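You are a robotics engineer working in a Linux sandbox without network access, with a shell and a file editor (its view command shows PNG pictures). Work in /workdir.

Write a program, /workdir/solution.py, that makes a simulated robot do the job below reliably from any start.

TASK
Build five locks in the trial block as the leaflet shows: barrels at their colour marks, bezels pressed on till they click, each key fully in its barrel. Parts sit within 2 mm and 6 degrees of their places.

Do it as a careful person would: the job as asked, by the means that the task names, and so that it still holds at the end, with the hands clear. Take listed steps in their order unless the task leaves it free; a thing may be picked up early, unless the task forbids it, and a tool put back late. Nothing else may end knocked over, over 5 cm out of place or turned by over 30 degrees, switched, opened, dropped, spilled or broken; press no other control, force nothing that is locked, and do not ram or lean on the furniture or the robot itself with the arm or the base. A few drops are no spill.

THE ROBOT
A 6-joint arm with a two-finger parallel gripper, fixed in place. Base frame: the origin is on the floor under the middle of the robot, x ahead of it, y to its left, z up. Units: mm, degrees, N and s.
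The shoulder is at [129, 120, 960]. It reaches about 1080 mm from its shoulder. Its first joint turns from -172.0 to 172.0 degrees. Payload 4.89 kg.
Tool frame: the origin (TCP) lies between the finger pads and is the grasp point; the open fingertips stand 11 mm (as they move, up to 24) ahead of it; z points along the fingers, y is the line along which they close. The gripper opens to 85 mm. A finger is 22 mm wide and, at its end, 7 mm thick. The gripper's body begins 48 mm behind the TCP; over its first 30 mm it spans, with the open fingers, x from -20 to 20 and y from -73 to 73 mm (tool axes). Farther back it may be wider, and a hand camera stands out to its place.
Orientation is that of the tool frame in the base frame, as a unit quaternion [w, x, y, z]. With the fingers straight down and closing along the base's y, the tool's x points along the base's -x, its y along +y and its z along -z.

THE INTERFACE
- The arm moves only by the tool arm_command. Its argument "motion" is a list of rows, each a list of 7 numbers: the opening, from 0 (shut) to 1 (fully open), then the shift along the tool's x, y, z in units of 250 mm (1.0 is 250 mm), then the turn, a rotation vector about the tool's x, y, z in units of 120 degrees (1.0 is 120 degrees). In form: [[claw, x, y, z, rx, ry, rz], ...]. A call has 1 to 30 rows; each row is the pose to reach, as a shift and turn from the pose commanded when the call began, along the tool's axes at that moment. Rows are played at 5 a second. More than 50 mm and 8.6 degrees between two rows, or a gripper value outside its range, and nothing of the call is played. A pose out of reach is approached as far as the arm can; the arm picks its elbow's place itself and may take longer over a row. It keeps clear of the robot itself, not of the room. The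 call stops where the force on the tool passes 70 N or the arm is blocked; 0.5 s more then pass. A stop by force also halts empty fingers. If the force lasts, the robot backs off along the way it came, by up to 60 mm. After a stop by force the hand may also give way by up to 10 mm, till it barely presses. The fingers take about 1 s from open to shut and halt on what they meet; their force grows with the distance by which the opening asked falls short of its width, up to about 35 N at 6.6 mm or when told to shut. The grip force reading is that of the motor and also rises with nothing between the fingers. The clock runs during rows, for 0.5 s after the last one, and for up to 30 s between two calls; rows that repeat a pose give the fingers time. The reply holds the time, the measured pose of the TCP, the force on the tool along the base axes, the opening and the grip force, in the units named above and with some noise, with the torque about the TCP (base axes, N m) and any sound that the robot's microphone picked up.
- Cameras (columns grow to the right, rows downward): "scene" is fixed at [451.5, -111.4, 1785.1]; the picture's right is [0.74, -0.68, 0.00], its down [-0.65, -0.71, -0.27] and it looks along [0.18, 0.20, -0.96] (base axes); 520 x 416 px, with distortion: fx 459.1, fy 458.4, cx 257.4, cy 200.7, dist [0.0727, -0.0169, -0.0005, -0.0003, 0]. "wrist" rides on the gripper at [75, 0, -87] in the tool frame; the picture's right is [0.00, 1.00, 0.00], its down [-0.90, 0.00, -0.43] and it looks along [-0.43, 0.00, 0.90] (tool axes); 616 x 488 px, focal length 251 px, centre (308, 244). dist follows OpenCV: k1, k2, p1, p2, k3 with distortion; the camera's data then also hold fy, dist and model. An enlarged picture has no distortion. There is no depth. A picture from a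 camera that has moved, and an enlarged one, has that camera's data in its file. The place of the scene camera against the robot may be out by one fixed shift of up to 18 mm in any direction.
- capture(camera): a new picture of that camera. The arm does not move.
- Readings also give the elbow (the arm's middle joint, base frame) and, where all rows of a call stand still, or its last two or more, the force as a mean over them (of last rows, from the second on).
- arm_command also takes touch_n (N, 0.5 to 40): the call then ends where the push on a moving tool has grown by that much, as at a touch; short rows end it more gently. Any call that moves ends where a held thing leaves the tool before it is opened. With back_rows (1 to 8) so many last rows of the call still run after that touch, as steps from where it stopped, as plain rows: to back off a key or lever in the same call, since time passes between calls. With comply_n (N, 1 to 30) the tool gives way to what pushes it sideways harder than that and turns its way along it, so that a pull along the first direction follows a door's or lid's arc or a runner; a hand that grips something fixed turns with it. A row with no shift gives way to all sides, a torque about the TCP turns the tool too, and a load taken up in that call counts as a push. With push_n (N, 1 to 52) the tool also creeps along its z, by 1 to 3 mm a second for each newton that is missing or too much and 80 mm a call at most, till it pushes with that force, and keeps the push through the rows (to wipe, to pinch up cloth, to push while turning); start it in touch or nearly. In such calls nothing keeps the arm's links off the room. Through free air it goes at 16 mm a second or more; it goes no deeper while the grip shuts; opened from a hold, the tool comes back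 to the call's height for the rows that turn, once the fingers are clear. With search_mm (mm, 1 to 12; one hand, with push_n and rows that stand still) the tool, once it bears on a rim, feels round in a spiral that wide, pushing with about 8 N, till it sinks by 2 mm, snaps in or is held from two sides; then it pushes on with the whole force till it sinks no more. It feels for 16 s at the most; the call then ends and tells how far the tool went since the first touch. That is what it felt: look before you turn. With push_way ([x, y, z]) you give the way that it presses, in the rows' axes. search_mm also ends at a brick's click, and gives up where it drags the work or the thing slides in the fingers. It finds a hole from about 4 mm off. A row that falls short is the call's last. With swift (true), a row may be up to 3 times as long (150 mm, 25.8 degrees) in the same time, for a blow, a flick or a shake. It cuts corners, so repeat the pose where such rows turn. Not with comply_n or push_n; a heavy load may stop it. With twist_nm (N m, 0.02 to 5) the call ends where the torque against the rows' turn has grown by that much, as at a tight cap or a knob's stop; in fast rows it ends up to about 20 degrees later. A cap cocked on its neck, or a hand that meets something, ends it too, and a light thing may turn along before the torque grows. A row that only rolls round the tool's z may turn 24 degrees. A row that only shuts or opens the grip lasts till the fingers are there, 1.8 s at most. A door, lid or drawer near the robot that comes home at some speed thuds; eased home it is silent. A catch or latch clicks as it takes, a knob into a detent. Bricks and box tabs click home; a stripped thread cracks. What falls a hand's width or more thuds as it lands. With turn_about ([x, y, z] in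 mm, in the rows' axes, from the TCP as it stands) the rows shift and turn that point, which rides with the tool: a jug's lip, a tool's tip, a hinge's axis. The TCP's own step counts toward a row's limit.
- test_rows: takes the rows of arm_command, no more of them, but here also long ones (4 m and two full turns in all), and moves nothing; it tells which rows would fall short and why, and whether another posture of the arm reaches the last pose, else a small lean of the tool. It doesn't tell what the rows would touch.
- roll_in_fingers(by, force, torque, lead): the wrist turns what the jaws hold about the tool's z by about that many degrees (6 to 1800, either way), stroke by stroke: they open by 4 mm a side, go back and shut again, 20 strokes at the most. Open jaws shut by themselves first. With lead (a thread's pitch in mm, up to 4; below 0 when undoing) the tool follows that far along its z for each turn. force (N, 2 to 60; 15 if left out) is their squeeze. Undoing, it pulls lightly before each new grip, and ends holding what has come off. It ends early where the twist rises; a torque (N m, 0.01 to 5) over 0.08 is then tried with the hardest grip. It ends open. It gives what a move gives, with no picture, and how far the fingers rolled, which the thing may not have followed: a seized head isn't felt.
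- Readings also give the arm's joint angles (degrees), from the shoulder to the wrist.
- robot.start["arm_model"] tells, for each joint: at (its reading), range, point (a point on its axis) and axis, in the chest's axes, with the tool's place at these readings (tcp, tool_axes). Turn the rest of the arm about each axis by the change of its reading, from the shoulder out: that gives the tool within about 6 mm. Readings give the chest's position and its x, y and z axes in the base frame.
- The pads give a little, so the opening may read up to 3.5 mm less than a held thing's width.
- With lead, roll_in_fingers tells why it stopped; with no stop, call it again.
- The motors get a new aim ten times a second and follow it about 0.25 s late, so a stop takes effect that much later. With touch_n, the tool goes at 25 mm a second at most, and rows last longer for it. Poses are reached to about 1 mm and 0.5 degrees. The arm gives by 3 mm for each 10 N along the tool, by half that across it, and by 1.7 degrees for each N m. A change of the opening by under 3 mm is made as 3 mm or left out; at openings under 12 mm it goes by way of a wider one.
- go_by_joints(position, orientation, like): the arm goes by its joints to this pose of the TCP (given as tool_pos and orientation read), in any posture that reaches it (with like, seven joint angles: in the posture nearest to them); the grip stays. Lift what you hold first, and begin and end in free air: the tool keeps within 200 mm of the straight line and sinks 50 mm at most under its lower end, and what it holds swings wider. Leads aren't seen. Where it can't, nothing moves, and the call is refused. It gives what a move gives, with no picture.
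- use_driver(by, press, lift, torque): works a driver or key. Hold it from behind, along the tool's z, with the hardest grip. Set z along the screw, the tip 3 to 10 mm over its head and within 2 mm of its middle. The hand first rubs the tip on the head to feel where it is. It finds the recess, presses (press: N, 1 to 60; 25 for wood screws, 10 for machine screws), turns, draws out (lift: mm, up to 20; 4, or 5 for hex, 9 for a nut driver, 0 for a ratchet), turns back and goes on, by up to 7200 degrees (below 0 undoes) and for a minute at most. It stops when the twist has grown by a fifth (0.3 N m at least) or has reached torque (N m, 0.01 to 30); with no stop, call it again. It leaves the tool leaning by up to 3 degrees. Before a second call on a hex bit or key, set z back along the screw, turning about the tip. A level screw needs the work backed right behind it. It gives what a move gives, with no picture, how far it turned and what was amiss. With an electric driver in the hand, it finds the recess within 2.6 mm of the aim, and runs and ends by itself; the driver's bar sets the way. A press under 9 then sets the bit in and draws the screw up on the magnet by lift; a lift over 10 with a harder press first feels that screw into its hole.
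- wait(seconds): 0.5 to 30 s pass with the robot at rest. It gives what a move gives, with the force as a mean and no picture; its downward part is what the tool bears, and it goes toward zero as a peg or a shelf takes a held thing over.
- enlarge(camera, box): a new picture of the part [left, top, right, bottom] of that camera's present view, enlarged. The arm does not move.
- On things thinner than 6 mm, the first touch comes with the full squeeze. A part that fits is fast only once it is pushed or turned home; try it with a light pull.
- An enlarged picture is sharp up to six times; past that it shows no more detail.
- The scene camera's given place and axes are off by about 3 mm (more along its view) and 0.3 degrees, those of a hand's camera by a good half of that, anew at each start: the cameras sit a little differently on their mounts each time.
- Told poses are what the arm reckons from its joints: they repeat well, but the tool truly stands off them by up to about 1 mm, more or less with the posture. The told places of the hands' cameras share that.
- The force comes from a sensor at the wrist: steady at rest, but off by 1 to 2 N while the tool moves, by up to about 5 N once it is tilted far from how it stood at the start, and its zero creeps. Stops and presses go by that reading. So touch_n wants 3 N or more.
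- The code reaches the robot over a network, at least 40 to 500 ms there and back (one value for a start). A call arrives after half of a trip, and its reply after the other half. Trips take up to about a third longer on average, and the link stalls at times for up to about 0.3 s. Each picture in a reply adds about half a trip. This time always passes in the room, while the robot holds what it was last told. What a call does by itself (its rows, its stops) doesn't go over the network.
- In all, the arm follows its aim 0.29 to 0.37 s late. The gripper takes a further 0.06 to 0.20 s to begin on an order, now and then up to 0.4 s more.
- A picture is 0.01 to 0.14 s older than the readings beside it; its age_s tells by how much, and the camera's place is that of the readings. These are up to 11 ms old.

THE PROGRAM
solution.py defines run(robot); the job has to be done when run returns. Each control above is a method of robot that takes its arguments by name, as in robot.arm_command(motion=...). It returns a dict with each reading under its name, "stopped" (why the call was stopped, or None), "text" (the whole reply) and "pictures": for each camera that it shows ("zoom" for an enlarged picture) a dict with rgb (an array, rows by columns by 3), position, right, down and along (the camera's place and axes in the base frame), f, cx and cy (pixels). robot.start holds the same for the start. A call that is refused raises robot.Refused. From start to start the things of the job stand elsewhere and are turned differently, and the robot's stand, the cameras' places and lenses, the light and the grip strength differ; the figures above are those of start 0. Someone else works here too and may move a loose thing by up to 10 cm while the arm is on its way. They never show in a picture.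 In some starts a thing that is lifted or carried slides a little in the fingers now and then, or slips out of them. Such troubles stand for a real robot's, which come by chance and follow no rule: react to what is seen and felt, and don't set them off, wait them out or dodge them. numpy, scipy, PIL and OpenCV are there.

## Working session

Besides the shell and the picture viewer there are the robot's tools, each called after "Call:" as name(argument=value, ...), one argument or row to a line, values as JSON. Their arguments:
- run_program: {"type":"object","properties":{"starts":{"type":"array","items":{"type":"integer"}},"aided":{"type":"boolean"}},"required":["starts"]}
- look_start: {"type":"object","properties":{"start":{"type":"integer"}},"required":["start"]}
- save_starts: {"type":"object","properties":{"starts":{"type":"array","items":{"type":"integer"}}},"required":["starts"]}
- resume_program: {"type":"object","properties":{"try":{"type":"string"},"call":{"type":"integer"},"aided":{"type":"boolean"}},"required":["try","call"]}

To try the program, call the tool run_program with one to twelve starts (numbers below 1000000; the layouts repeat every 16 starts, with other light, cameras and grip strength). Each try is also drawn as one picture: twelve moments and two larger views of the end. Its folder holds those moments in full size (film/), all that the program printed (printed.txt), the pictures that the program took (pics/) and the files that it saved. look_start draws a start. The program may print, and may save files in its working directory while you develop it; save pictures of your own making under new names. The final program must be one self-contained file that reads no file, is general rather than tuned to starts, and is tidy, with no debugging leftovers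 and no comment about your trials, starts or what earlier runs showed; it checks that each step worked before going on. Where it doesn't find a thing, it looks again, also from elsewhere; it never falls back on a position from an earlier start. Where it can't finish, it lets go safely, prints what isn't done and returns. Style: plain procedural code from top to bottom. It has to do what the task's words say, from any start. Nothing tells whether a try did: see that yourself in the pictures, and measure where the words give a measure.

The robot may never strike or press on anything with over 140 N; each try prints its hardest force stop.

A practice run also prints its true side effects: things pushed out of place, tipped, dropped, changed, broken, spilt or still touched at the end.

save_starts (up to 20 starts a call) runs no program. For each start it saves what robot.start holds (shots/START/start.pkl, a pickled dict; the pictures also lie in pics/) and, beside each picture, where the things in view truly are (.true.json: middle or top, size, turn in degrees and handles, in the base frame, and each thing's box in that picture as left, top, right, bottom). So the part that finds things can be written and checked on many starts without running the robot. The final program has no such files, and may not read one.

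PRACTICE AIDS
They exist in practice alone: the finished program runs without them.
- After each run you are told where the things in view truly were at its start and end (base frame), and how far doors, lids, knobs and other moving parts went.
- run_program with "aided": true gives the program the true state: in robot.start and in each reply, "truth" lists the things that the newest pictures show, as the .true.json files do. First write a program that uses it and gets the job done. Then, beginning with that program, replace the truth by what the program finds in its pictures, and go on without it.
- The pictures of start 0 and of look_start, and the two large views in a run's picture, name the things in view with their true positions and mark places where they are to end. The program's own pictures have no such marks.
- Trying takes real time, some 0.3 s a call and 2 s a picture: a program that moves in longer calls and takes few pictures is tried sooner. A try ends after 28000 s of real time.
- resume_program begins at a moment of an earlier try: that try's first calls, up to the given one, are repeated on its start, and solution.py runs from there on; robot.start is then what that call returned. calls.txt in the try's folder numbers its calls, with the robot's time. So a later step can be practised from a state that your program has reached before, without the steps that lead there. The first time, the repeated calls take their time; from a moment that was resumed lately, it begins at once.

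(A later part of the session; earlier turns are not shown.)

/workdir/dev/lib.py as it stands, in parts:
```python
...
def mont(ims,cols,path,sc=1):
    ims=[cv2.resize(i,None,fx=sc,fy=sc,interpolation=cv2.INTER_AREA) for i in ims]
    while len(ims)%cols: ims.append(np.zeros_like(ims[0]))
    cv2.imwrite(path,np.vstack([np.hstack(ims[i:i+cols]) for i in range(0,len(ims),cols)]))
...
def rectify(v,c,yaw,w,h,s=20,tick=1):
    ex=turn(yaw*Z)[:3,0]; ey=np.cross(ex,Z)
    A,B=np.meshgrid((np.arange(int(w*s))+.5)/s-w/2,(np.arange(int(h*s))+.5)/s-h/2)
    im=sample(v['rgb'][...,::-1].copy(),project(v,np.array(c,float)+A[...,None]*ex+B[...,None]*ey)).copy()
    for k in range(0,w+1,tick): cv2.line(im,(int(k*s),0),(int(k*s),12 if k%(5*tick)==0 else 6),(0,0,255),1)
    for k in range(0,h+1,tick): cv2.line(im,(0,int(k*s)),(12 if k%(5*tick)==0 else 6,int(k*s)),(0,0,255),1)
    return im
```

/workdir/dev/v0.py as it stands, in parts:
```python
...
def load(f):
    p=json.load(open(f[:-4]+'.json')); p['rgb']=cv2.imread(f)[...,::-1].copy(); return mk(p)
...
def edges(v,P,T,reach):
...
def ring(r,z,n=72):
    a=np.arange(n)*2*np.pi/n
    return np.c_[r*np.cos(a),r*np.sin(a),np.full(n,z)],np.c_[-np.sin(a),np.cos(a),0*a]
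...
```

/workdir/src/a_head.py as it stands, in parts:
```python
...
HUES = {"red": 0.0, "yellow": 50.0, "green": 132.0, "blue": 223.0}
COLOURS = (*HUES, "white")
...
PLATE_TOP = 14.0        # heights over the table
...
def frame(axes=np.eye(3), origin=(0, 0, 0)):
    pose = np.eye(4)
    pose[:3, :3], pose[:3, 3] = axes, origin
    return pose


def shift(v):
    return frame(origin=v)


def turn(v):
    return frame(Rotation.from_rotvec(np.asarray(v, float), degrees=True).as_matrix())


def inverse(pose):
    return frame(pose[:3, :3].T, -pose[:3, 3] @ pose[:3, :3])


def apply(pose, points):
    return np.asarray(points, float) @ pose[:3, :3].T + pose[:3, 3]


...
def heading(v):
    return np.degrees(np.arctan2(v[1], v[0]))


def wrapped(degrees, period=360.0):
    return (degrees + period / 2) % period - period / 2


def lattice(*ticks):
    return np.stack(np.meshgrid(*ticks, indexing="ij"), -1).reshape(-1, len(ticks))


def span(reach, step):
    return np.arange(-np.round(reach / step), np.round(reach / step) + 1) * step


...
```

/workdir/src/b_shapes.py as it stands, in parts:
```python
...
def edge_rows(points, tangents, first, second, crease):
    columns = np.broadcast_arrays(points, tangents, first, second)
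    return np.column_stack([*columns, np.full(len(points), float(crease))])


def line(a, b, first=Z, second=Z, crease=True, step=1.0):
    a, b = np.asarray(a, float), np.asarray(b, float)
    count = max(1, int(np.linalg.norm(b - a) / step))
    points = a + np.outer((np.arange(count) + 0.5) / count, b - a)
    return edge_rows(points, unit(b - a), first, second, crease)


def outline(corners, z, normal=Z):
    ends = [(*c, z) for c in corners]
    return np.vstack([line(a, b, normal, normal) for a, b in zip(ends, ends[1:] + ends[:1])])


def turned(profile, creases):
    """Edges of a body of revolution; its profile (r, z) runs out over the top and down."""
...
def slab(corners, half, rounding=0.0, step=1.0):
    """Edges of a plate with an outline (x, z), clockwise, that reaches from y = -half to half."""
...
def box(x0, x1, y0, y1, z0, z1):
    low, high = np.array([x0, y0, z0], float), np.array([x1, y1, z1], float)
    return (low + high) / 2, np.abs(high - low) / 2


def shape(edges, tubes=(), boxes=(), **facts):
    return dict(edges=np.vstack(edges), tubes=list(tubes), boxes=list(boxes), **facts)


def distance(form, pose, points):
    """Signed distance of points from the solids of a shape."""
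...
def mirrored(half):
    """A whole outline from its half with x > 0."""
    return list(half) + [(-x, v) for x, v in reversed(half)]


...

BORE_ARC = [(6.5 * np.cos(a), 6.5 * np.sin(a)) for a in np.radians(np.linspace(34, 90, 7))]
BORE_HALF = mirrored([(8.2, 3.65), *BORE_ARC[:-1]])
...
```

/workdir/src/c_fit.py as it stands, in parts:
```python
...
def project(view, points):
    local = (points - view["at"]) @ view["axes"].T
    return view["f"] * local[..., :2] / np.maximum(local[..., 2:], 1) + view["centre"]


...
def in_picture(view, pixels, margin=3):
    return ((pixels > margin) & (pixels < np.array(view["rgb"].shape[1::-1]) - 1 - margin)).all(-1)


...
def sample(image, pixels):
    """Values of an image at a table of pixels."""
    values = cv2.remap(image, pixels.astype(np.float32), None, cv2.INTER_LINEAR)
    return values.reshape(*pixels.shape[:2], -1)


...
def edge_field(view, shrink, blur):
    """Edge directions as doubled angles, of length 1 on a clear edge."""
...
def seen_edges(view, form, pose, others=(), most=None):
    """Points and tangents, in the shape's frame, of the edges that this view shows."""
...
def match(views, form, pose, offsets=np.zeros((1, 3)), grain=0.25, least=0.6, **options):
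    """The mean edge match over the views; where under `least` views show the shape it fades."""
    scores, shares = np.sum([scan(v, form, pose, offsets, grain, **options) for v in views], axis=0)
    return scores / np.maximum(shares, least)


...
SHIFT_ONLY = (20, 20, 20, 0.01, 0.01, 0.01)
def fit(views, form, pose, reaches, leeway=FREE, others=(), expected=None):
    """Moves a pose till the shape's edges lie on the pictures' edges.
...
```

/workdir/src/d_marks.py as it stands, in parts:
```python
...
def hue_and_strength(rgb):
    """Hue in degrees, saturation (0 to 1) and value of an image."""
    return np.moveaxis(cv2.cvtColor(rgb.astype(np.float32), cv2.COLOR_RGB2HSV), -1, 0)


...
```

Call:
run_program(
  starts=[17,19,25,26,29,30],
)

```text
start 17: the program ran to its end; ended at 49 s after 39 calls; force stops 0; side effects: none; picture: runs/010_start17/film.png
truly, at the start (base frame, mm): lock housing middle [649.0, -142.0, 752.0], turned 124.0 degrees; red barrel middle [712.0, 35.0, 764.0], turned 169.0 degrees; lock housing middle [843.0, 235.0, 752.0], turned 155.0 degrees; yellow barrel middle [753.0, 258.0, 756.0], turned -32.0 degrees; lock housing middle [695.0, 246.0, 752.0], turned 103.0 degrees; green barrel middle [752.0, -144.0, 756.0], turned -123.0 degrees; lock housing middle [635.0, -93.0, 752.0], turned -68.0 degrees; blue barrel middle [634.0, 125.0, 756.0], turned 28.0 degrees; lock housing middle [624.0, -363.0, 752.0], turned -112.0 degrees; white barrel middle [715.0, 158.0, 764.0], turned -83.0 degrees; chrome bezel middle [695.0, -243.0, 753.0], turned -64.0 degrees; red trial key middle [782.0, -301.0, 776.0], turned -81.0 degrees; chrome bezel middle [615.0, -208.0, 745.0], turned -86.0 degrees; yellow trial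 key middle [799.0, -400.0, 776.0], turned -81.0 degrees; chrome bezel middle [677.0, -320.0, 749.0], turned -136.0 degrees; green trial key middle [774.0, -252.0, 776.0], turned -81.0 degrees
truly, at the end (base frame, mm): lock housing middle [649.0, -142.0, 752.0], turned 124.0 degrees; red barrel middle [712.0, 35.0, 764.0], turned 169.0 degrees; lock housing middle [843.0, 235.0, 752.0], turned 155.0 degrees; yellow barrel middle [753.0, 258.0, 756.0], turned -32.0 degrees; lock housing middle [695.0, 246.0, 752.0], turned 103.0 degrees; green barrel middle [752.0, -144.0, 756.0], turned -123.0 degrees; lock housing middle [635.0, -93.0, 752.0], turned -68.0 degrees; blue barrel middle [634.0, 125.0, 756.0], turned 28.0 degrees; lock housing middle [624.0, -363.0, 752.0], turned -112.0 degrees; white barrel middle [715.0, 158.0, 764.0], turned -83.0 degrees; chrome bezel middle [695.0, -243.0, 753.0], turned -64.0 degrees; red trial key middle [782.0, -301.0, 776.0], turned -81.0 degrees; chrome bezel middle [615.0, -208.0, 745.0], turned -86.0 degrees; yellow trial key middle [799.0, -400.0, 776.0], turned -81.0 degrees; chrome bezel middle [677.0, -320.0, 749.0], turned -136.0 degrees; green trial key middle [774.0, -252.0, 776.0], turned -81.0 degrees
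cam [-1.67  1.17 -1.19]

start 19: the program ran to its end; ended at 45 s after 39 calls; force stops 0; side effects: none; picture: runs/010_start19/film.png
truly, at the start (base frame, mm): lock housing middle [768.0, 44.0, 752.0], turned -122.0 degrees; red barrel middle [579.0, -44.0, 747.0], turned 98.0 degrees; lock housing middle [608.0, -163.0, 752.0], turned 112.0 degrees; yellow barrel middle [584.0, 141.0, 756.0], turned 80.0 degrees; lock housing middle [752.0, -152.0, 752.0], turned -71.0 degrees; green barrel middle [580.0, -115.0, 756.0], turned -114.0 degrees; lock housing middle [659.0, 83.0, 760.0], turned 140.0 degrees; blue barrel middle [585.0, 31.0, 756.0], turned -17.0 degrees; lock housing middle [677.0, -161.0, 752.0], turned 39.0 degrees; white barrel middle [579.0, 91.0, 756.0], turned -48.0 degrees; chrome bezel middle [635.0, -225.0, 753.0], turned -90.0 degrees; red trial key middle [705.0, -326.0, 776.0], turned -90.0 degrees; chrome bezel middle [582.0, -246.0, 745.0], turned -78.0 degrees; yellow trial key middle [705.0, -426.0, 776.0], turned -90.0 degrees; chrome bezel middle [602.0, -344.0, 750.0], turned -163.0 degrees; green trial key middle [705.0, -276.0, 776.0], turned -90.0 degrees
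truly, at the end (base frame, mm): lock housing middle [768.0, 44.0, 752.0], turned -122.0 degrees; red barrel middle [579.0, -44.0, 747.0], turned 98.0 degrees; lock housing middle [608.0, -163.0, 752.0], turned 112.0 degrees; yellow barrel middle [584.0, 141.0, 756.0], turned 80.0 degrees; lock housing middle [752.0, -152.0, 752.0], turned -71.0 degrees; green barrel middle [580.0, -115.0, 756.0], turned -114.0 degrees; lock housing middle [659.0, 83.0, 760.0], turned 140.0 degrees; blue barrel middle [585.0, 31.0, 756.0], turned -17.0 degrees; lock housing middle [677.0, -161.0, 752.0], turned 39.0 degrees; white barrel middle [579.0, 91.0, 756.0], turned -48.0 degrees; chrome bezel middle [635.0, -225.0, 753.0], turned -90.0 degrees; red trial key middle [705.0, -326.0, 776.0], turned -90.0 degrees; chrome bezel middle [582.0, -246.0, 745.0], turned -78.0 degrees; yellow trial key middle [705.0, -426.0, 776.0], turned -90.0 degrees; chrome bezel middle [602.0, -344.0, 750.0], turned -163.0 degrees; green trial key middle [705.0, -276.0, 776.0], turned -90.0 degrees
cam [-0.71 -0.04  0.58]

start 25: the program ran to its end; ended at 46 s after 39 calls; force stops 0; side effects: none; picture: runs/010_start25/film.png
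truly, at the start (base frame, mm): lock housing middle [909.0, 139.0, 752.0], turned 59.0 degrees; red barrel middle [765.0, -9.0, 764.0], turned 11.0 degrees; lock housing middle [772.0, 114.0, 760.0], turned -38.0 degrees; yellow barrel middle [660.0, 149.0, 756.0], turned 159.0 degrees; lock housing middle [799.0, -94.0, 752.0], turned 30.0 degrees; green barrel middle [678.0, -84.0, 747.0], turned -38.0 degrees; lock housing middle [974.0, 226.0, 752.0], turned -112.0 degrees; blue barrel middle [675.0, 20.0, 756.0], turned -47.0 degrees; lock housing middle [850.0, -21.0, 752.0], turned -169.0 degrees; white barrel middle [675.0, 66.0, 756.0], turned -13.0 degrees; chrome bezel middle [719.0, -129.0, 749.0], turned -102.0 degrees; red trial key middle [824.0, -251.0, 776.0], turned -88.0 degrees; chrome bezel middle [786.0, -223.0, 753.0], turned -65.0 degrees; yellow trial key middle [827.0, -351.0, 776.0], turned -88.0 degrees; chrome bezel middle [680.0, -291.0, 745.0], turned -156.0 degrees; green trial key middle [822.0, -202.0, 776.0], turned -88.0 degrees
truly, at the end (base frame, mm): lock housing middle [909.0, 139.0, 752.0], turned 59.0 degrees; red barrel middle [765.0, -9.0, 764.0], turned 11.0 degrees; lock housing middle [772.0, 114.0, 760.0], turned -38.0 degrees; yellow barrel middle [660.0, 149.0, 756.0], turned 159.0 degrees; lock housing middle [799.0, -94.0, 752.0], turned 30.0 degrees; green barrel middle [678.0, -84.0, 747.0], turned -38.0 degrees; lock housing middle [974.0, 226.0, 752.0], turned -112.0 degrees; blue barrel middle [675.0, 20.0, 756.0], turned -47.0 degrees; lock housing middle [850.0, -21.0, 752.0], turned -169.0 degrees; white barrel middle [675.0, 66.0, 756.0], turned -13.0 degrees; chrome bezel middle [719.0, -129.0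, 749.0], turned -102.0 degrees; red trial key middle [824.0, -251.0, 776.0], turned -88.0 degrees; chrome bezel middle [786.0, -223.0, 753.0], turned -65.0 degrees; yellow trial key middle [827.0, -351.0, 776.0], turned -88.0 degrees; chrome bezel middle [680.0, -291.0, 745.0], turned -156.0 degrees; green trial key middle [822.0, -202.0, 776.0], turned -88.0 degrees
cam [0.91 0.87 1.89]

start 26: the program ran to its end; ended at 55 s after 39 calls; force stops 0; side effects: none; picture: runs/010_start26/film.png
truly, at the start (base frame, mm): lock housing middle [772.0, 303.0, 750.0], turned 168.0 degrees; red barrel middle [677.0, 63.0, 756.0], turned -126.0 degrees; lock housing middle [778.0, 148.0, 760.0], turned -121.0 degrees; yellow barrel middle [680.0, 295.0, 756.0], turned 153.0 degrees; lock housing middle [953.0, 217.0, 752.0], turned -125.0 degrees; green barrel middle [774.0, 48.0, 764.0], turned -137.0 degrees; lock housing middle [792.0, -7.0, 752.0], turned 173.0 degrees; blue barrel middle [674.0, 229.0, 756.0], turned 71.0 degrees; lock housing middle [736.0, 355.0, 752.0], turned 115.0 degrees; white barrel middle [716.0, 194.0, 764.0], turned 98.0 degrees; chrome bezel middle [703.0, -79.0, 750.0], turned -118.0 degrees; red trial key middle [805.0, -176.0, 776.0], turned -90.0 degrees; chrome bezel middle [673.0, -127.0, 745.0], turned -5.0 degrees; yellow trial key middle [805.0, -276.0, 776.0], turned -90.0 degrees; chrome bezel middle [673.0, -172.0, 745.0], turned 6.0 degrees; green trial key middle [805.0, -126.0, 776.0], turned -90.0 degrees
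truly, at the end (base frame, mm): lock housing middle [772.0, 303.0, 750.0], turned 168.0 degrees; red barrel middle [677.0, 63.0, 756.0], turned -126.0 degrees; lock housing middle [778.0, 148.0, 760.0], turned -121.0 degrees; yellow barrel middle [680.0, 295.0, 756.0], turned 153.0 degrees; lock housing middle [953.0, 217.0, 752.0], turned -125.0 degrees; green barrel middle [774.0, 48.0, 764.0], turned -137.0 degrees; lock housing middle [792.0, -7.0, 752.0], turned 173.0 degrees; blue barrel middle [674.0, 229.0, 756.0], turned 71.0 degrees; lock housing middle [736.0, 355.0, 752.0], turned 115.0 degrees; white barrel middle [716.0, 194.0, 764.0], turned 98.0 degrees; chrome bezel middle [703.0, -79.0, 750.0], turned -118.0 degrees; red trial key middle [805.0, -176.0, 776.0], turned -90.0 degrees; chrome bezel middle [673.0, -127.0, 745.0], turned -5.0 degrees; yellow trial key middle [805.0, -276.0, 776.0], turned -90.0 degrees; chrome bezel middle [673.0, -172.0, 745.0], turned 6.0 degrees; green trial key middle [805.0, -126.0, 776.0], turned -90.0 degrees
cam [ 1.56 -0.29 -1.77]

start 29: the program ran to its end; ended at 57 s after 39 calls; force stops 0; side effects: none; picture: runs/010_start29/film.png
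truly, at the start (base frame, mm): lock housing middle [917.0, 76.0, 752.0], turned 135.0 degrees; red barrel middle [666.0, -1.0, 756.0], turned -139.0 degrees; lock housing middle [674.0, 76.0, 752.0], turned -158.0 degrees; yellow barrel middle [753.0, 213.0, 756.0], turned -162.0 degrees; lock housing middle [824.0, -111.0, 750.0], turned -176.0 degrees; green barrel middle [780.0, -56.0, 764.0], turned -59.0 degrees; lock housing middle [855.0, 293.0, 752.0], turned -52.0 degrees; blue barrel middle [778.0, 59.0, 764.0], turned -80.0 degrees; lock housing middle [679.0, -84.0, 752.0], turned -108.0 degrees; white barrel middle [677.0, 134.0, 756.0], turned -49.0 degrees; chrome bezel middle [743.0, -129.0, 745.0], turned 35.0 degrees; red trial key middle [805.0, -276.0, 776.0], turned -90.0 degrees; chrome bezel middle [664.0, -258.0, 745.0], turned -54.0 degrees; yellow trial key middle [805.0, -376.0, 776.0], turned -90.0 degrees; chrome bezel middle [735.0, -275.0, 753.0], turned -90.0 degrees; green trial key middle [805.0, -226.0, 776.0], turned -90.0 degrees
truly, at the end (base frame, mm): lock housing middle [917.0, 76.0, 752.0], turned 135.0 degrees; red barrel middle [666.0, -1.0, 756.0], turned -139.0 degrees; lock housing middle [674.0, 76.0, 752.0], turned -158.0 degrees; yellow barrel middle [753.0, 213.0, 756.0], turned -162.0 degrees; lock housing middle [824.0, -111.0, 750.0], turned -176.0 degrees; green barrel middle [780.0, -56.0, 764.0], turned -59.0 degrees; lock housing middle [855.0, 293.0, 752.0], turned -52.0 degrees; blue barrel middle [778.0, 59.0, 764.0], turned -80.0 degrees; lock housing middle [679.0, -84.0, 752.0], turned -108.0 degrees; white barrel middle [677.0, 134.0, 756.0], turned -49.0 degrees; chrome bezel middle [743.0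, -129.0, 745.0], turned 35.0 degrees; red trial key middle [805.0, -276.0, 776.0], turned -90.0 degrees; chrome bezel middle [664.0, -258.0, 745.0], turned -54.0 degrees; yellow trial key middle [805.0, -376.0, 776.0], turned -90.0 degrees; chrome bezel middle [735.0, -275.0, 753.0], turned -90.0 degrees; green trial key middle [805.0, -226.0, 776.0], turned -90.0 degrees
cam [ 0.59 -0.04 -1.36]

start 30: the program ran to its end; ended at 43 s after 39 calls; force stops 0; side effects: none; picture: runs/010_start30/film.png
truly, at the start (base frame, mm): lock housing middle [787.0, 198.0, 752.0], turned -79.0 degrees; red barrel middle [780.0, -147.0, 756.0], turned 167.0 degrees; lock housing middle [803.0, -200.0, 752.0], turned -42.0 degrees; yellow barrel middle [675.0, 93.0, 756.0], turned -120.0 degrees; lock housing middle [666.0, -16.0, 752.0], turned 65.0 degrees; green barrel middle [724.0, -124.0, 756.0], turned 47.0 degrees; lock housing middle [759.0, -205.0, 752.0], turned -180.0 degrees; blue barrel middle [758.0, 19.0, 764.0], turned 52.0 degrees; lock housing middle [888.0, 45.0, 752.0], turned 62.0 degrees; white barrel middle [675.0, 28.0, 756.0], turned 171.0 degrees; chrome bezel middle [708.0, -175.0, 745.0], turned -80.0 degrees; red trial key middle [828.0, -378.0, 776.0], turned -80.0 degrees; chrome bezel middle [752.0, -316.0, 753.0], turned -9.0 degrees; yellow trial key middle [845.0, -477.0, 776.0], turned -80.0 degrees; chrome bezel middle [759.0, -389.0, 753.0], turned -80.0 degrees; green trial key middle [820.0, -329.0, 776.0], turned -80.0 degrees
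truly, at the end (base frame, mm): lock housing middle [787.0, 198.0, 752.0], turned -79.0 degrees; red barrel middle [780.0, -147.0, 756.0], turned 167.0 degrees; lock housing middle [803.0, -200.0, 752.0], turned -42.0 degrees; yellow barrel middle [675.0, 93.0, 756.0], turned -120.0 degrees; lock housing middle [666.0, -16.0, 752.0], turned 65.0 degrees; green barrel middle [724.0, -124.0, 756.0], turned 47.0 degrees; lock housing middle [759.0, -205.0, 752.0], turned -180.0 degrees; blue barrel middle [758.0, 19.0, 764.0], turned 52.0 degrees; lock housing middle [888.0, 45.0, 752.0], turned 62.0 degrees; white barrel middle [675.0, 28.0, 756.0], turned 171.0 degrees; chrome bezel middle [708.0, -175.0, 745.0], turned -80.0 degrees; red trial key middle [828.0, -378.0, 776.0], turned -80.0 degrees; chrome bezel middle [752.0, -316.0, 753.0], turned -9.0 degrees; yellow trial key middle [845.0, -477.0, 776.0], turned -80.0 degrees; chrome bezel middle [759.0, -389.0, 753.0], turned -80.0 degrees; green trial key middle [820.0, -329.0, 776.0], turned -80.0 degrees
cam [-0.41  0.71  1.25]
```

```bash
ls /workdir/runs
```

```text
002_start0
003_start0
004_start0
005_start0
006_start0
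007_start0
008_start0
009_start0
010_start17
010_start19
010_start25
010_start26
010_start29
010_start30
```

```bash
cd /workdir
cat > dev/t7.py <<'EOF'
exec(open('dev/lib.py').read())
D=pickle.load(open('runs/010_start30/data.pkl','rb'))
print(D['block'][:3,3])
V=D['survey']
mont([v['rgb'][...,::-1] for v in V[7:][::-1][1:6]+V[:7][1:6]],5,'pics/a.png',.62)
EOF
python3 dev/t7.py
```

```text
[ 914.45 -160.97  741.6 ]
```

View /workdir/pics/a.png

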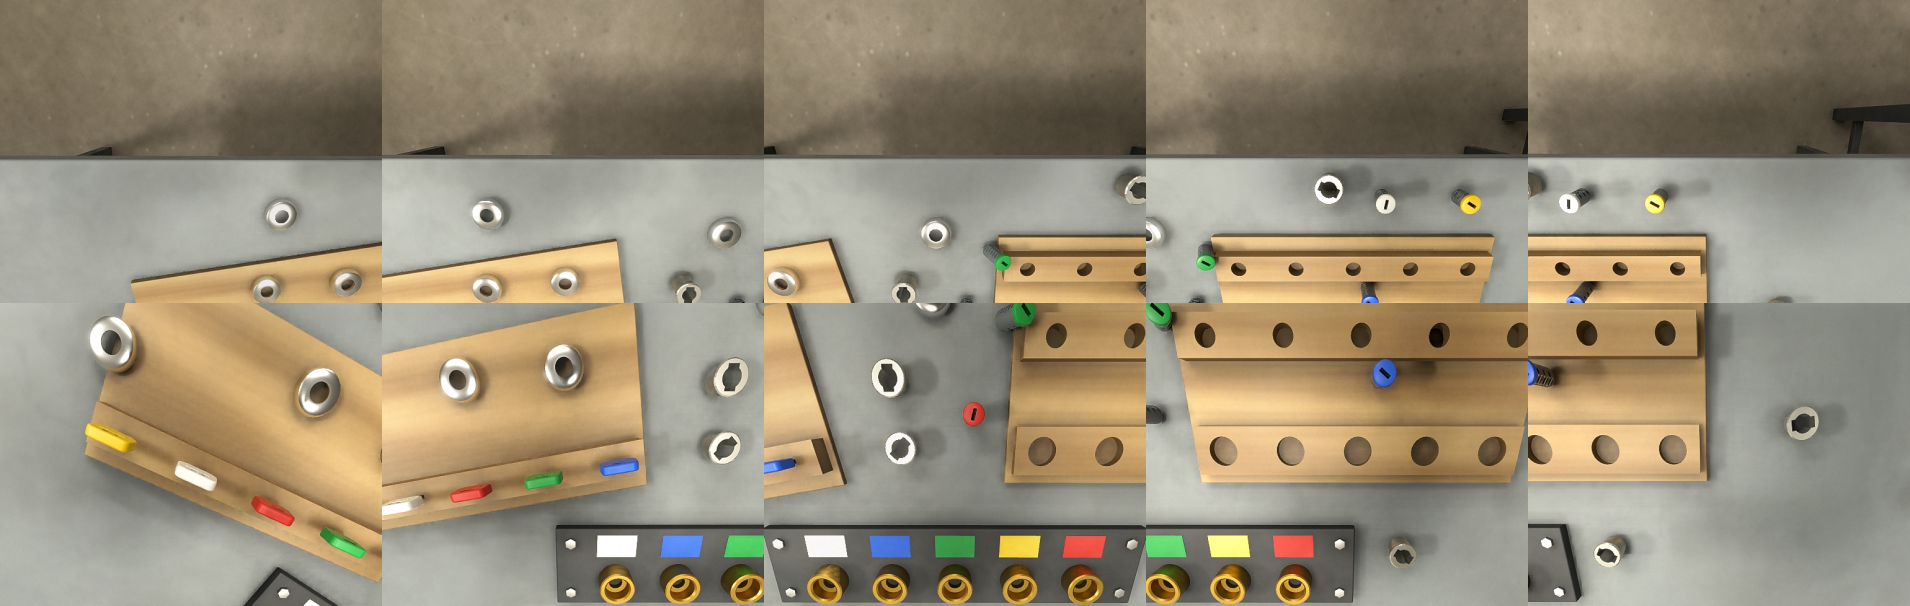

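```bash
cd /workdir; cat > dev/t7.py <<'EOF'
exec(open('dev/lib.py').read())
D=pickle.load(open('runs/010_start29/data.pkl','rb'))
V=D['survey']
def mosaic(c,yaw,w,h,z,s=3):
    acc=0;n=0
    for v in V:
        im=rectify(v,[*c,z],yaw,w,h,s,10).astype(float); m=(im.sum(2)>0)[...,None]; acc=acc+im*m; n=n+m
    return (acc/np.maximum(n,1)).astype(np.uint8)
mont([mosaic(c,-90,320,170,z) for z in (748,762) for c in ([775,50],[765,-275])],2,'pics/a.png')
EOF
python3 dev/t7.py
```

```text
(no output)
```

View /workdir/pics/a.png

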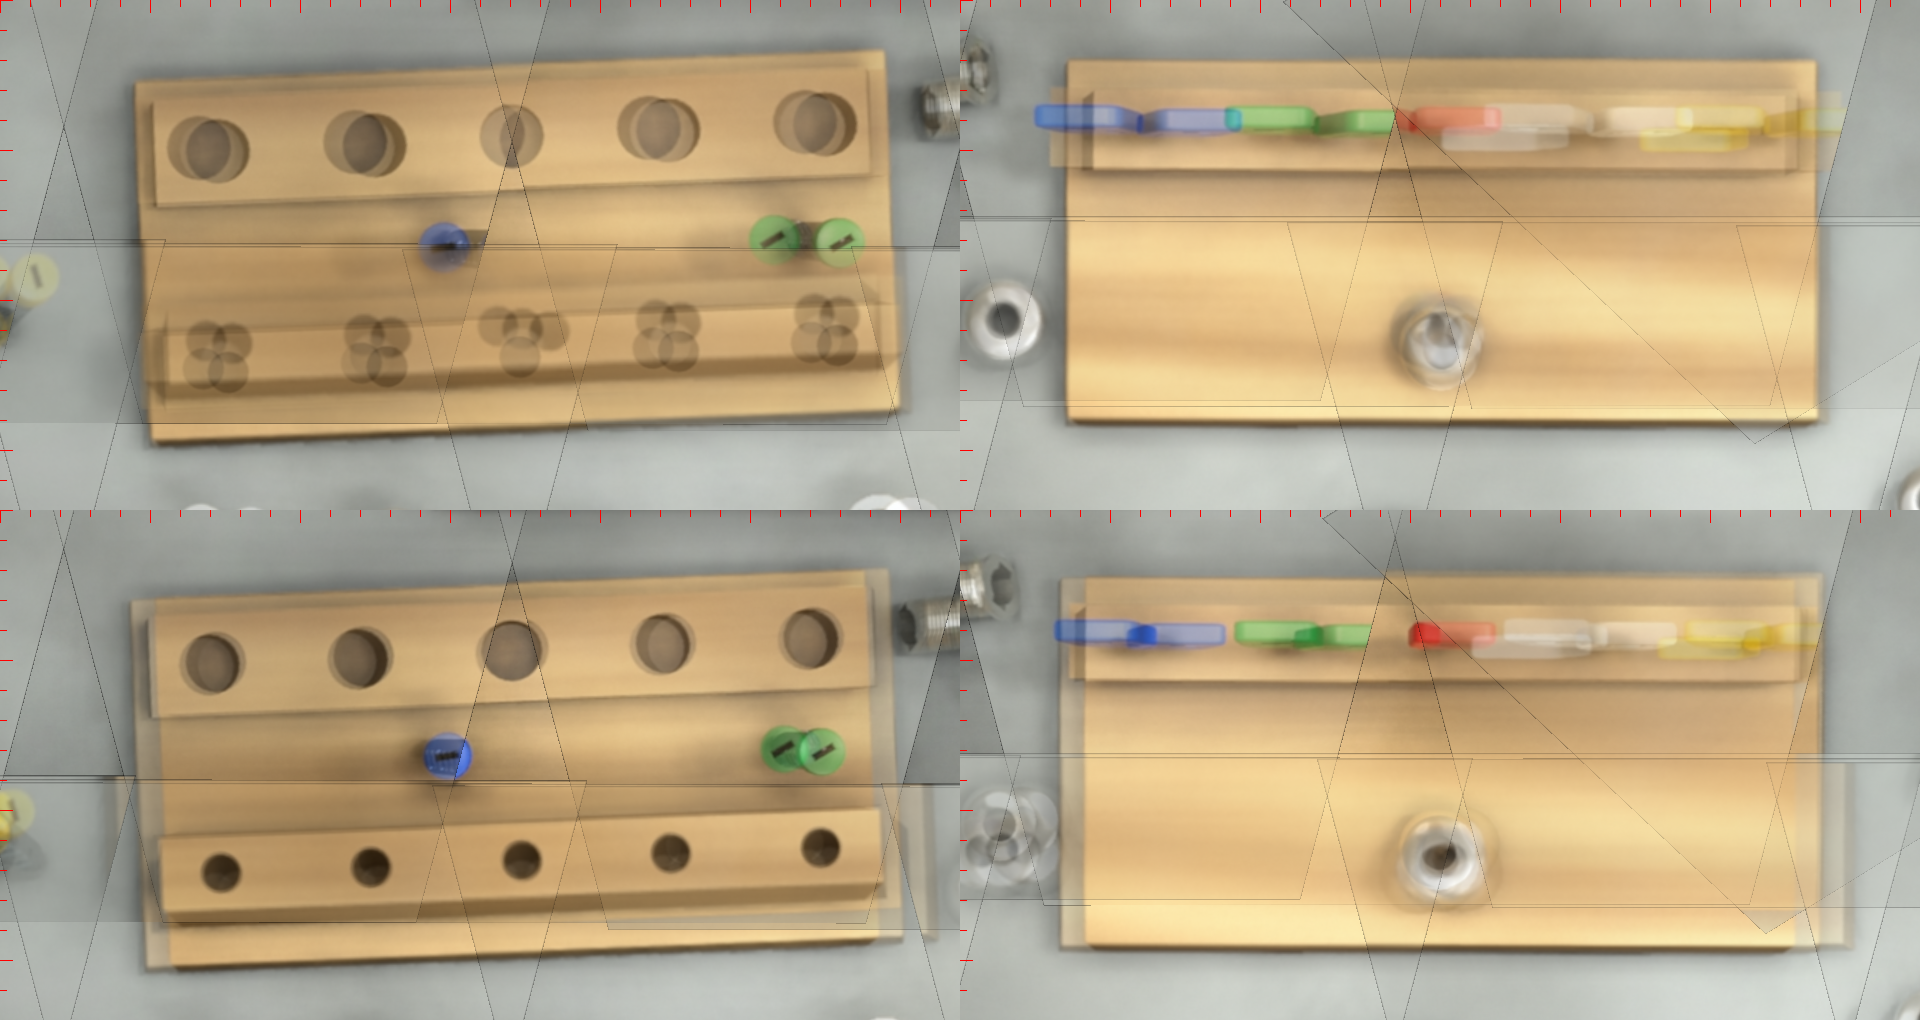

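```bash
cd /workdir
python3 - <<'EOF'
s=open('src/b_shapes.py').read()
a=s.index('BORE_ARC =')
s=s[:a]+'''def ring(r, z, normal=None, middle=(0, 0), count=12):
    """Samples on a circle, facing along `normal`, else outward."""
    a = np.linspace(0, 2 * np.pi, count, endpoint=False)
    out = np.column_stack([np.cos(a), np.sin(a), 0 * a])
    facing = out if normal is None else normal
    return edge_rows(r * out + (*middle, z), np.cross(Z, out), facing, facing, True)


def stepped(steps, holes=()):
    """A fixture of boxes (x0, x1, half length, top) with rows of five holes (x, radius, top)."""
    rows = [outline([(x0, -y), (x1, -y), (x1, y), (x0, y)], top)[::3] for x0, x1, y, top in steps]
    holes = [(x, y, r, top) for x, r, top in holes for y in span(100, 50)]
    rows += [ring(r, top, Z, (x, y), 16) for x, y, r, top in holes]
    return shape(rows, boxes=[box(x0, x1, -y, y, 0, top) for x0, x1, y, top in steps], holes=holes)


BORE_ARC = [(6.5 * np.cos(a), 6.5 * np.sin(a)) for a in np.radians(np.linspace(34, 90, 7))]
BORE_HALF = mirrored([(8.2, 3.65), *BORE_ARC[:-1]])
BORE = BORE_HALF + [(-x, -y) for x, y in BORE_HALF]
SLOT = [(3.85, 1.25), (-3.85, 1.25), (-3.85, -1.25), (3.85, -1.25)]
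KEY_HEAD = mirrored([(8.6, 0), (10.7, -0.8), (11.6, -3), (12.5, -17.6), (8.5, -23)])
KEY_BLADE = mirrored([(5.1, -23), (5.1, -27), (3.5, -27), (3.5, -34), (2.4, -41.5),
                      (3.5, -45), (2.4, -52.6), (0.2, -56.3)])
KEY_EYE = mirrored([(4.1, -2.4), (4.1, -5.6)])

PLATE = stepped([(-52, 28, 150, PLATE_TOP)])
HOLED_TRAY = stepped([(-60, 60, 125, 8), (21, 55, 120, 18), (-44, -20, 120, 22)],
                     holes=[(38, 10, 18), (-32, 6.6, 22)])
KEY_TRAY = stepped([(-60, 60, 125, 8), (26, 50, 118, 30)])
KEY_ROW = (38.0, 64.4)   # x and height of the keys' tops in their tray

SOCKET = shape(
    [turned([(0, -13.5), (5.7, -13.5), (9.93, -13.5), (9.93, -1.5), (11.33, 0), (14, 0),
             (15, -1), (15, -20), (0, -20)], creases=(1, 3, 4, 5, 6))],
    tubes=[(9.93, 15, -20, -1), (11.33, 14, -2, 0)], name="socket")
HOUSING = shape(
    [turned([(0, 0), (10.95, 0), (11.5, -0.55), (11.5, -2), (9.5, -2), (9.5, -23.2),
             (8.8, -24), (0, -24)], creases=(1, 2, 3, 6)),
     outline(BORE, 0), outline(BORE, -24, -Z)],
    tubes=[(0, 11.5, -2, -0.4), (0, 9.5, -23.6, 0)], name="housing", length=24.0, radius=11.5,
    skin=np.vstack([ring(9.6, 0, Z, count=24), ring(9.5, -12), ring(8.3, -24, -Z)]))
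BARREL = shape(
    [turned([(0, 0), (6.9, 0), (7.5, -0.6), (7.5, -4), (6.2, -4), (6.2, -28.2), (5.4, -29),
             (4, -29), (4, -30.6), (3.5, -30.6), (3.5, -33), (0, -33)], creases=(3, 4)),
     outline(SLOT, 0)],
    tubes=[(0, 7.5, -4, -0.4), (0, 6.2, -28.6, 0), (0, 3.5, -33, 0)], name="barrel", length=33.0,
    radius=7.5, skin=np.vstack([ring(5.4, 0, Z, count=24), ring(7.5, -2.2, count=24)]))
BEZEL = shape(
    [turned([(6.2, -1.5), (6.2, 0), (10, -0.2), (12.6, -0.9), (14, -2.2), (14, -9), (12, -9),
             (12, -5), (8, -5), (8, -1.5)], creases=(1, 4, 5, 6, 8))],
    tubes=[(12, 14, -9, -2), (8, 12.6, -5, -0.8), (6.2, 10, -1.5, -0.1)], name="bezel", length=9.0,
    radius=14.0, skin=np.vstack([ring(8.5, 0, Z, count=24), ring(14, -5), ring(10, -5, -Z)]))
KEY = shape(
    [slab(KEY_HEAD, 3, rounding=1.0), slab(KEY_BLADE, 1)]
    + [line((a[0], y, a[1]), (b[0], y, b[1]), y / 3 * Y, y / 3 * Y)
       for a, b in zip(KEY_EYE, KEY_EYE[1:] + KEY_EYE[:1]) for y in (3, -3)],
    boxes=[box(-11.4, 11.4, -2.8, 2.8, -19, -0.8), box(-8.5, 8.5, -2.8, 2.8, -22.8, -0.2),
           box(-2.4, 2.4, -1, 1, -53, -22)], name="key", length=56.4, radius=12.5,
    skin=np.vstack([line((-8, 0, 0), (8, 0, 0))]
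                   + [line((-8, y, -12), (8, y, -12), y / 3 * Y, y / 3 * Y) for y in (3, -3)]))
PARTS = (HOUSING, BARREL, BEZEL, KEY)

'''
open('src/b_shapes.py','w').write(s)
EOF
cat > src/e_search.py <<'EOF'

# ---------------------------------------------------------------- the trays and the ground

MAP_X, MAP_Y = np.arange(-420, 300, 2.0), np.arange(-720, 720, 2.0)   # in the block's frame


def warmth_map(job, views):
    """How much redder than blue the table's top is, place by place, against the bare table."""
    spots = apply(job["block"], lattice(MAP_X, MAP_Y, [8])).reshape(len(MAP_X), len(MAP_Y), 3)
    total, count = np.zeros(spots.shape[:2]), np.zeros(spots.shape[:2])
    for view in views:
        pixels = project(view, spots)
        red, _, blue = np.moveaxis(sample(view["rgb"], pixels) + 5.0, -1, 0)
        total += in_picture(view, pixels) * (red - blue) / (red + blue)
        count += in_picture(view, pixels)
    warmth = total / np.maximum(count, 1)
    return np.float32(np.clip(warmth - np.percentile(warmth[count > 0], 20), 0, 0.3) * (count > 0))


def find_trays(job, views):
    """The two wooden trays, as (shape, pose)."""
    warmth, peaks = warmth_map(job, views), []
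    spots = lattice(span(150, 2), span(150, 2), [0])
    for yaw in np.arange(-90, 90, 3):
        outside = (np.abs(spots @ turn(yaw * Z)[:3, :3]) - (60, 125, 99)).max(1)
        inner, rim = outside < 0, (outside > 0) & (outside < 14)
        kernel = np.float32(inner / inner.sum() - rim / rim.sum()).reshape(151, 151)
        peaks.append(cv2.filter2D(warmth, -1, kernel, borderType=cv2.BORDER_CONSTANT))
    peaks, trays = np.array(peaks), []
    for _ in range(2):
        k, i, j = np.unravel_index(peaks.argmax(), peaks.shape)
        peaks[:, max(i - 50, 0):i + 50, max(j - 50, 0):j + 50] = 0
        rough = job["block"] @ shift((MAP_X[i], MAP_Y[j], 0)) @ turn((3 * k - 90) * Z)
        near = views_of(views, rough[:3, 3], margin=-150)
        rough = fit(near, stepped([(-60, 60, 125, 8)]), rough, (6, 5, 4, 3, 2, 1.5), (20, 20, 0.3, 0.01, 0.01, 9))
        options = [(form, rough @ turn(yaw * Z)) for form in (HOLED_TRAY, KEY_TRAY) for yaw in (0, 180)]
        scores = [match(near, form, pose, grain=0.7)[0] for form, pose in options]
        if max(scores) > 0.25:
            trays.append(options[int(np.argmax(scores))])
    return trays


def ground_map(job):
    """Heights of the fixtures over the table, a little shrunk at their edges."""
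    spots = apply(job["block"], lattice(MAP_X, MAP_Y, [0]))
    heights = np.zeros(len(spots))
    for form, pose in job["fixtures"]:
        x, y, _ = apply(inverse(pose), spots).T
        for middle, half in form["boxes"]:
            within = (np.abs(x - middle[0]) < half[0] - 2) & (np.abs(y - middle[1]) < half[1] - 2)
            heights[within] = np.maximum(heights[within], middle[2] + half[2])
        for hole_x, hole_y, r, _ in form["holes"]:
            heights[np.hypot(x - hole_x, y - hole_y) < r + 2.5] = 8
    return heights.reshape(len(MAP_X), len(MAP_Y))


def map_cell(job, points):
    x, y, _ = np.moveaxis(apply(inverse(job["block"]), points), -1, 0)
    return (np.clip(np.round((x - MAP_X[0]) / 2), 0, len(MAP_X) - 1).astype(int),
            np.clip(np.round((y - MAP_Y[0]) / 2), 0, len(MAP_Y) - 1).astype(int))


def resting_height(job, form, pose, offsets):
    """The height of the shape's origin where it rests, so turned, at each offset from the pose."""
    points = apply(pose, form["edges"][::len(form["edges"]) // 60, :3])
    points = points[np.argsort(points[:, 2])[:30]]
    lowest = apply(pose, form["edges"][:, :3])[:, 2].min()
    under = job["ground"][map_cell(job, points + offsets[:, None])]
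    return job["block"][2, 3] + pose[2, 3] - lowest + (under - points[:, 2] + points[0, 2]).max(1)


# ---------------------------------------------------------------- the loose parts

def views_of(views, point, margin=0):
    return [view for view in views if in_picture(view, project(view, point), margin)]


def middle_of(form, pose):
    return apply(pose, (0, 0, -form["length"] / 2))


def colour_of(views, form, pose, others=()):
    """The colour's name, "grey" for bare metal, or None for any other."""
    shown = [np.zeros((0, 3))]
    for view in views:
        points, _ = seen_edges(view, dict(form, edges=form["skin"]), pose, others)
        pixels = project(view, apply(pose, points))
        if in_picture(view, pixels).any():
            shown.append(sample(view["rgb"], pixels[in_picture(view, pixels)][None])[0])
    shown = np.vstack(shown)
    if not len(shown):
        return None
    hue, strength, value = hue_and_strength(np.median(shown, axis=0)[None, None]).ravel()
    if strength < 0.33:
        return "white" if form in (BARREL, KEY) and value > 110 else "grey"
    name = min(HUES, key=lambda colour: abs(wrapped(hue - HUES[colour])))
    low, high = (-9, 14) if name == "yellow" else (-20, 20)
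    return name if low < wrapped(hue - HUES[name]) < high and strength > 0.45 else None


def attitudes(form, odd):
    """The ways in which a part may be turned: upright, or (odd) leaning, lying and upside down."""
    if not odd:
        return [turn(yaw * Z) for yaw in ((0, 45, 90, 135) if form is HOUSING else (0,))]
    if form is KEY:
        return [turn(yaw * Z) @ turn(tilt * X) for tilt in (75, 88, 103) for yaw in range(0, 360, 12)]
    tilts = (18, 34, 90, 160, 180) if form is BEZEL else (15, 30, 50, 70, 87, 105, 180)
    stride = 24 if form is BEZEL else 12
    counts = [max(1, int(360 / stride * np.sin(np.radians(tilt)))) for tilt in tilts]
    return [turn(360 * k / count * Z) @ turn(tilt * Y) for tilt, count in zip(tilts, counts) for k in range(count)]


def unexplained_map(job, views, things):
    """Where on the table the pictures show sharp edges that belong to nothing known."""
    spots = apply(job["block"], lattice(MAP_X, MAP_Y, [12])).reshape(len(MAP_X), len(MAP_Y), 3)
    total, count = np.zeros(spots.shape[:2]), np.zeros(spots.shape[:2])
    for view in views:
        scale = (view["at"][2] - job["block"][2, 3]) / view["f"]
        shrink = max(1, int(round(0.5 / scale)))
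        strong = np.uint8(np.linalg.norm(edge_field(view, shrink, 0), axis=2) > 0.6)
        strong = cv2.resize(strong, view["rgb"].shape[1::-1], interpolation=cv2.INTER_NEAREST)
        hue, strength, _ = hue_and_strength(cv2.blur(view["rgb"], (3, 3)))
        strong[cv2.dilate(np.uint8((hue > 15) & (hue < 44) & (strength > 0.3)), np.ones((5, 5))) > 0] = 0
        for form, pose in things:
            hull = cv2.convexHull(np.int32(project(view, apply(pose, form["edges"][::3, :3]))))
            cv2.fillConvexPoly(strong, hull, 0)
            cv2.polylines(strong, [hull], True, 0, int(4 / scale))
        for form, pose in job["fixtures"]:
            for pixel in np.int32(project(view, apply(pose, form["edges"][:, :3]))):
                cv2.circle(strong, tuple(map(int, pixel)), int(3.5 / scale), 0, -1)
        pixels = project(view, spots)
        total += in_picture(view, pixels) * sample(cv2.GaussianBlur(np.float32(strong), (0, 0), 5 / scale), pixels)[..., 0]
        count += in_picture(view, pixels)
    return total / np.maximum(count, 1)


def guesses(job, views, forms, odd, busy):
    """The best rough poses of these parts, tile by tile of the busy places."""
    found = []
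    reachable = ndimage.maximum_filter(busy, 7)
    for i, j in itertools.product(range(0, len(MAP_X), 24), range(0, len(MAP_Y), 24)):
        if not busy[i:i + 24, j:j + 24].any():
            continue
        middle = apply(job["block"], (MAP_X[i] + 23, MAP_Y[j] + 23, 12))
        near = views_of(views, middle, margin=-25)
        near = sorted(near, key=lambda view: np.abs(project(view, middle) - np.array(view["rgb"].shape[1::-1]) / 2).max())[:3]
        offsets = lattice(span(24, 1.5), span(24, 1.5), [0])
        offsets = offsets[reachable[map_cell(job, middle + offsets)]]
        for form in forms if near else ():
            options = []
            for attitude in attitudes(form, odd):
                pose = shift(middle) @ attitude @ shift(form["length"] / 2 * Z)
                rests = offsets + np.outer(resting_height(job, form, pose, offsets) - pose[2, 3], Z)
                scores = match(near, form, pose, rests, grain=0.6, blur=0.8, most=70, least=1.5)
                for _ in range(2):
                    options.append((scores.max(), form, shift(rests[scores.argmax()]) @ pose))
                    scores[np.linalg.norm(offsets - offsets[scores.argmax()], axis=1) < 12] = -1
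            kept = []
            for option in sorted(options, key=lambda o: -o[0]):
                same = sum(np.linalg.norm(middle_of(*option[1:]) - middle_of(*k[1:])) < 12 for k in kept)
                if option[0] > 0.16 and same < (3 if odd else 1):
                    kept.append(option)
            found += kept[:6]
    return found


def best_spin(views, form, pose, **options):
    """The pose turned about the part's own axis so that its grooves or slot match best."""
    if form not in (HOUSING, BARREL):
        return pose
    rows = form["edges"]
    marks = dict(form, edges=rows[(rows[:, 6:9] == rows[:, 9:12]).all(1)])
    options.setdefault("grain", 0.4)
    poses = [pose @ turn(spin * Z) for spin in np.arange(0, 180, 7.5)]
    return max(poses, key=lambda p: match(views, marks, p, **options)[0])


def overlap(a, b):
    return (distance(*a, apply(b[1], b[0]["edges"][::4, :3])).min() < -2
            or np.linalg.norm(middle_of(*a) - middle_of(*b)) < 11)


def search(job, views, forms, odd, known):
    """Parts that the views show besides the known things: dicts of form, pose, colour and score."""
    rough = guesses(job, views, forms, odd, unexplained_map(job, views, known) > 0.035)
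    if KEY in forms and not odd:
        rough += [(1, KEY, pose @ shift((KEY_ROW[0], y, KEY_ROW[1])) @ turn(90 * Z))
                  for form, pose in job["fixtures"] if form is KEY_TRAY for y in span(100, 50)]
    parts = []
    for _, form, pose in sorted(rough, key=lambda r: -r[0])[:70]:
        near = views_of(views, middle_of(form, pose))
        leeway = (3, 3, 3, 10, 10, 10) if odd else (3, 3, 1, 3, 3, 30)
        start = pose
        pose = best_spin(near, form, fit(near, form, pose, (1.6, 1.2), leeway))
        pose = fit(near, form, pose, (1.2, 0.9, 0.7), leeway, expected=frame(pose[:3, :3], start[:3, 3]))
        score = match(near, form, pose, grain=0.5, least=1.5)[0] if near else 0
        colour = colour_of(near, form, pose)
        if score > 0.3 and (colour in COLOURS if form in (BARREL, KEY) else colour == "grey"):
            parts.append(dict(form=form, pose=pose, colour=colour, score=score))
    kept = []
    for part in sorted(parts, key=lambda p: -p["score"]):
        taken = [k for k in known if "length" in k[0]] + [(k["form"], k["pose"]) for k in kept]
        if not any(overlap((part["form"], part["pose"]), other) for other in taken):
            kept.append(part)
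    return kept

EOF
sed -i 's/^def shape(edges, tubes=(), boxes=(), \*\*facts):/def shape(edges, tubes=(), boxes=(), **facts):/' src/b_shapes.py
cat > dev/t8.py <<'EOF'
exec(open('dev/lib.py').read())
from scipy.optimize import minimize
def setup(path):
    D=pickle.load(open(path+'/data.pkl','rb')); job=dict(block=D['block'])
    p=job['block']@shift(34*Z); g=lattice(span(8,.5),span(8,.5),span(8,.5)); s=match(D['sock'],SOCKET,p,g,grain=.5)
    p=fit(D['sock'],SOCKET,shift(g[s.argmax()])@p,[.6,.4,.3,.2],SHIFT_ONLY); job['block']=p@shift(-34*Z)
    return D,job
if __name__=='__main__':
  for path in ('runs/010_start29','runs/010_start26'):
    D,job=setup(path); V=D['survey']; print(job['block'][:3,3])
    t=time.time(); T=find_trays(job,V); print(time.time()-t)
    for form,pose in T+[(PLATE,job['block'])]:
        near=views_of(V,pose[:3,3],-150); print(len(form['boxes']),pose[:3,3],heading(pose[:3,0]),match(near,form,pose,grain=.7))
        for m,h in form['boxes']:
            x0=np.array([m[0]-h[0],m[0]+h[0],h[1],m[2]+h[2]])
            def f(x):
                b=stepped([x]); return -match(near,b,pose,grain=.5,blur=.7)[0]
            x=x0.copy()
            for it in range(2):
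                for k in (3,0,1,2):
                    c=[x+d*np.eye(4)[k] for d in span(6 if form is not PLATE else 12,.5)]; x=min(c,key=f)
            print('   ',x0,x,f(x))
EOF
python3 dev/t8.py
```

```text
Traceback (most recent call last):
  File "/workdir/dev/t8.py", line 10, in <module>
    D,job=setup(path); V=D['survey']; print(job['block'][:3,3])
          ~~~~~^^^^^^
  File "/workdir/dev/t8.py", line 5, in setup
    p=job['block']@shift(34*Z); g=lattice(span(8,.5),span(8,.5),span(8,.5)); s=match(D['sock'],SOCKET,p,g,grain=.5)
                                                                               ~~~~~^^^^^^^^^^^^^^^^^^^^^^^^^^^^^^^
  File "<string>", line 354, in match
  File "<string>", line 348, in scan
cv2.error: OpenCV(4.12.0) /io/opencv/modules/imgproc/src/imgwarp.cpp:1713: error: (-215:Assertion failed) dst.cols < SHRT_MAX && dst.rows < SHRT_MAX && src.cols < SHRT_MAX && src.rows < SHRT_MAX in function 'remap'
```

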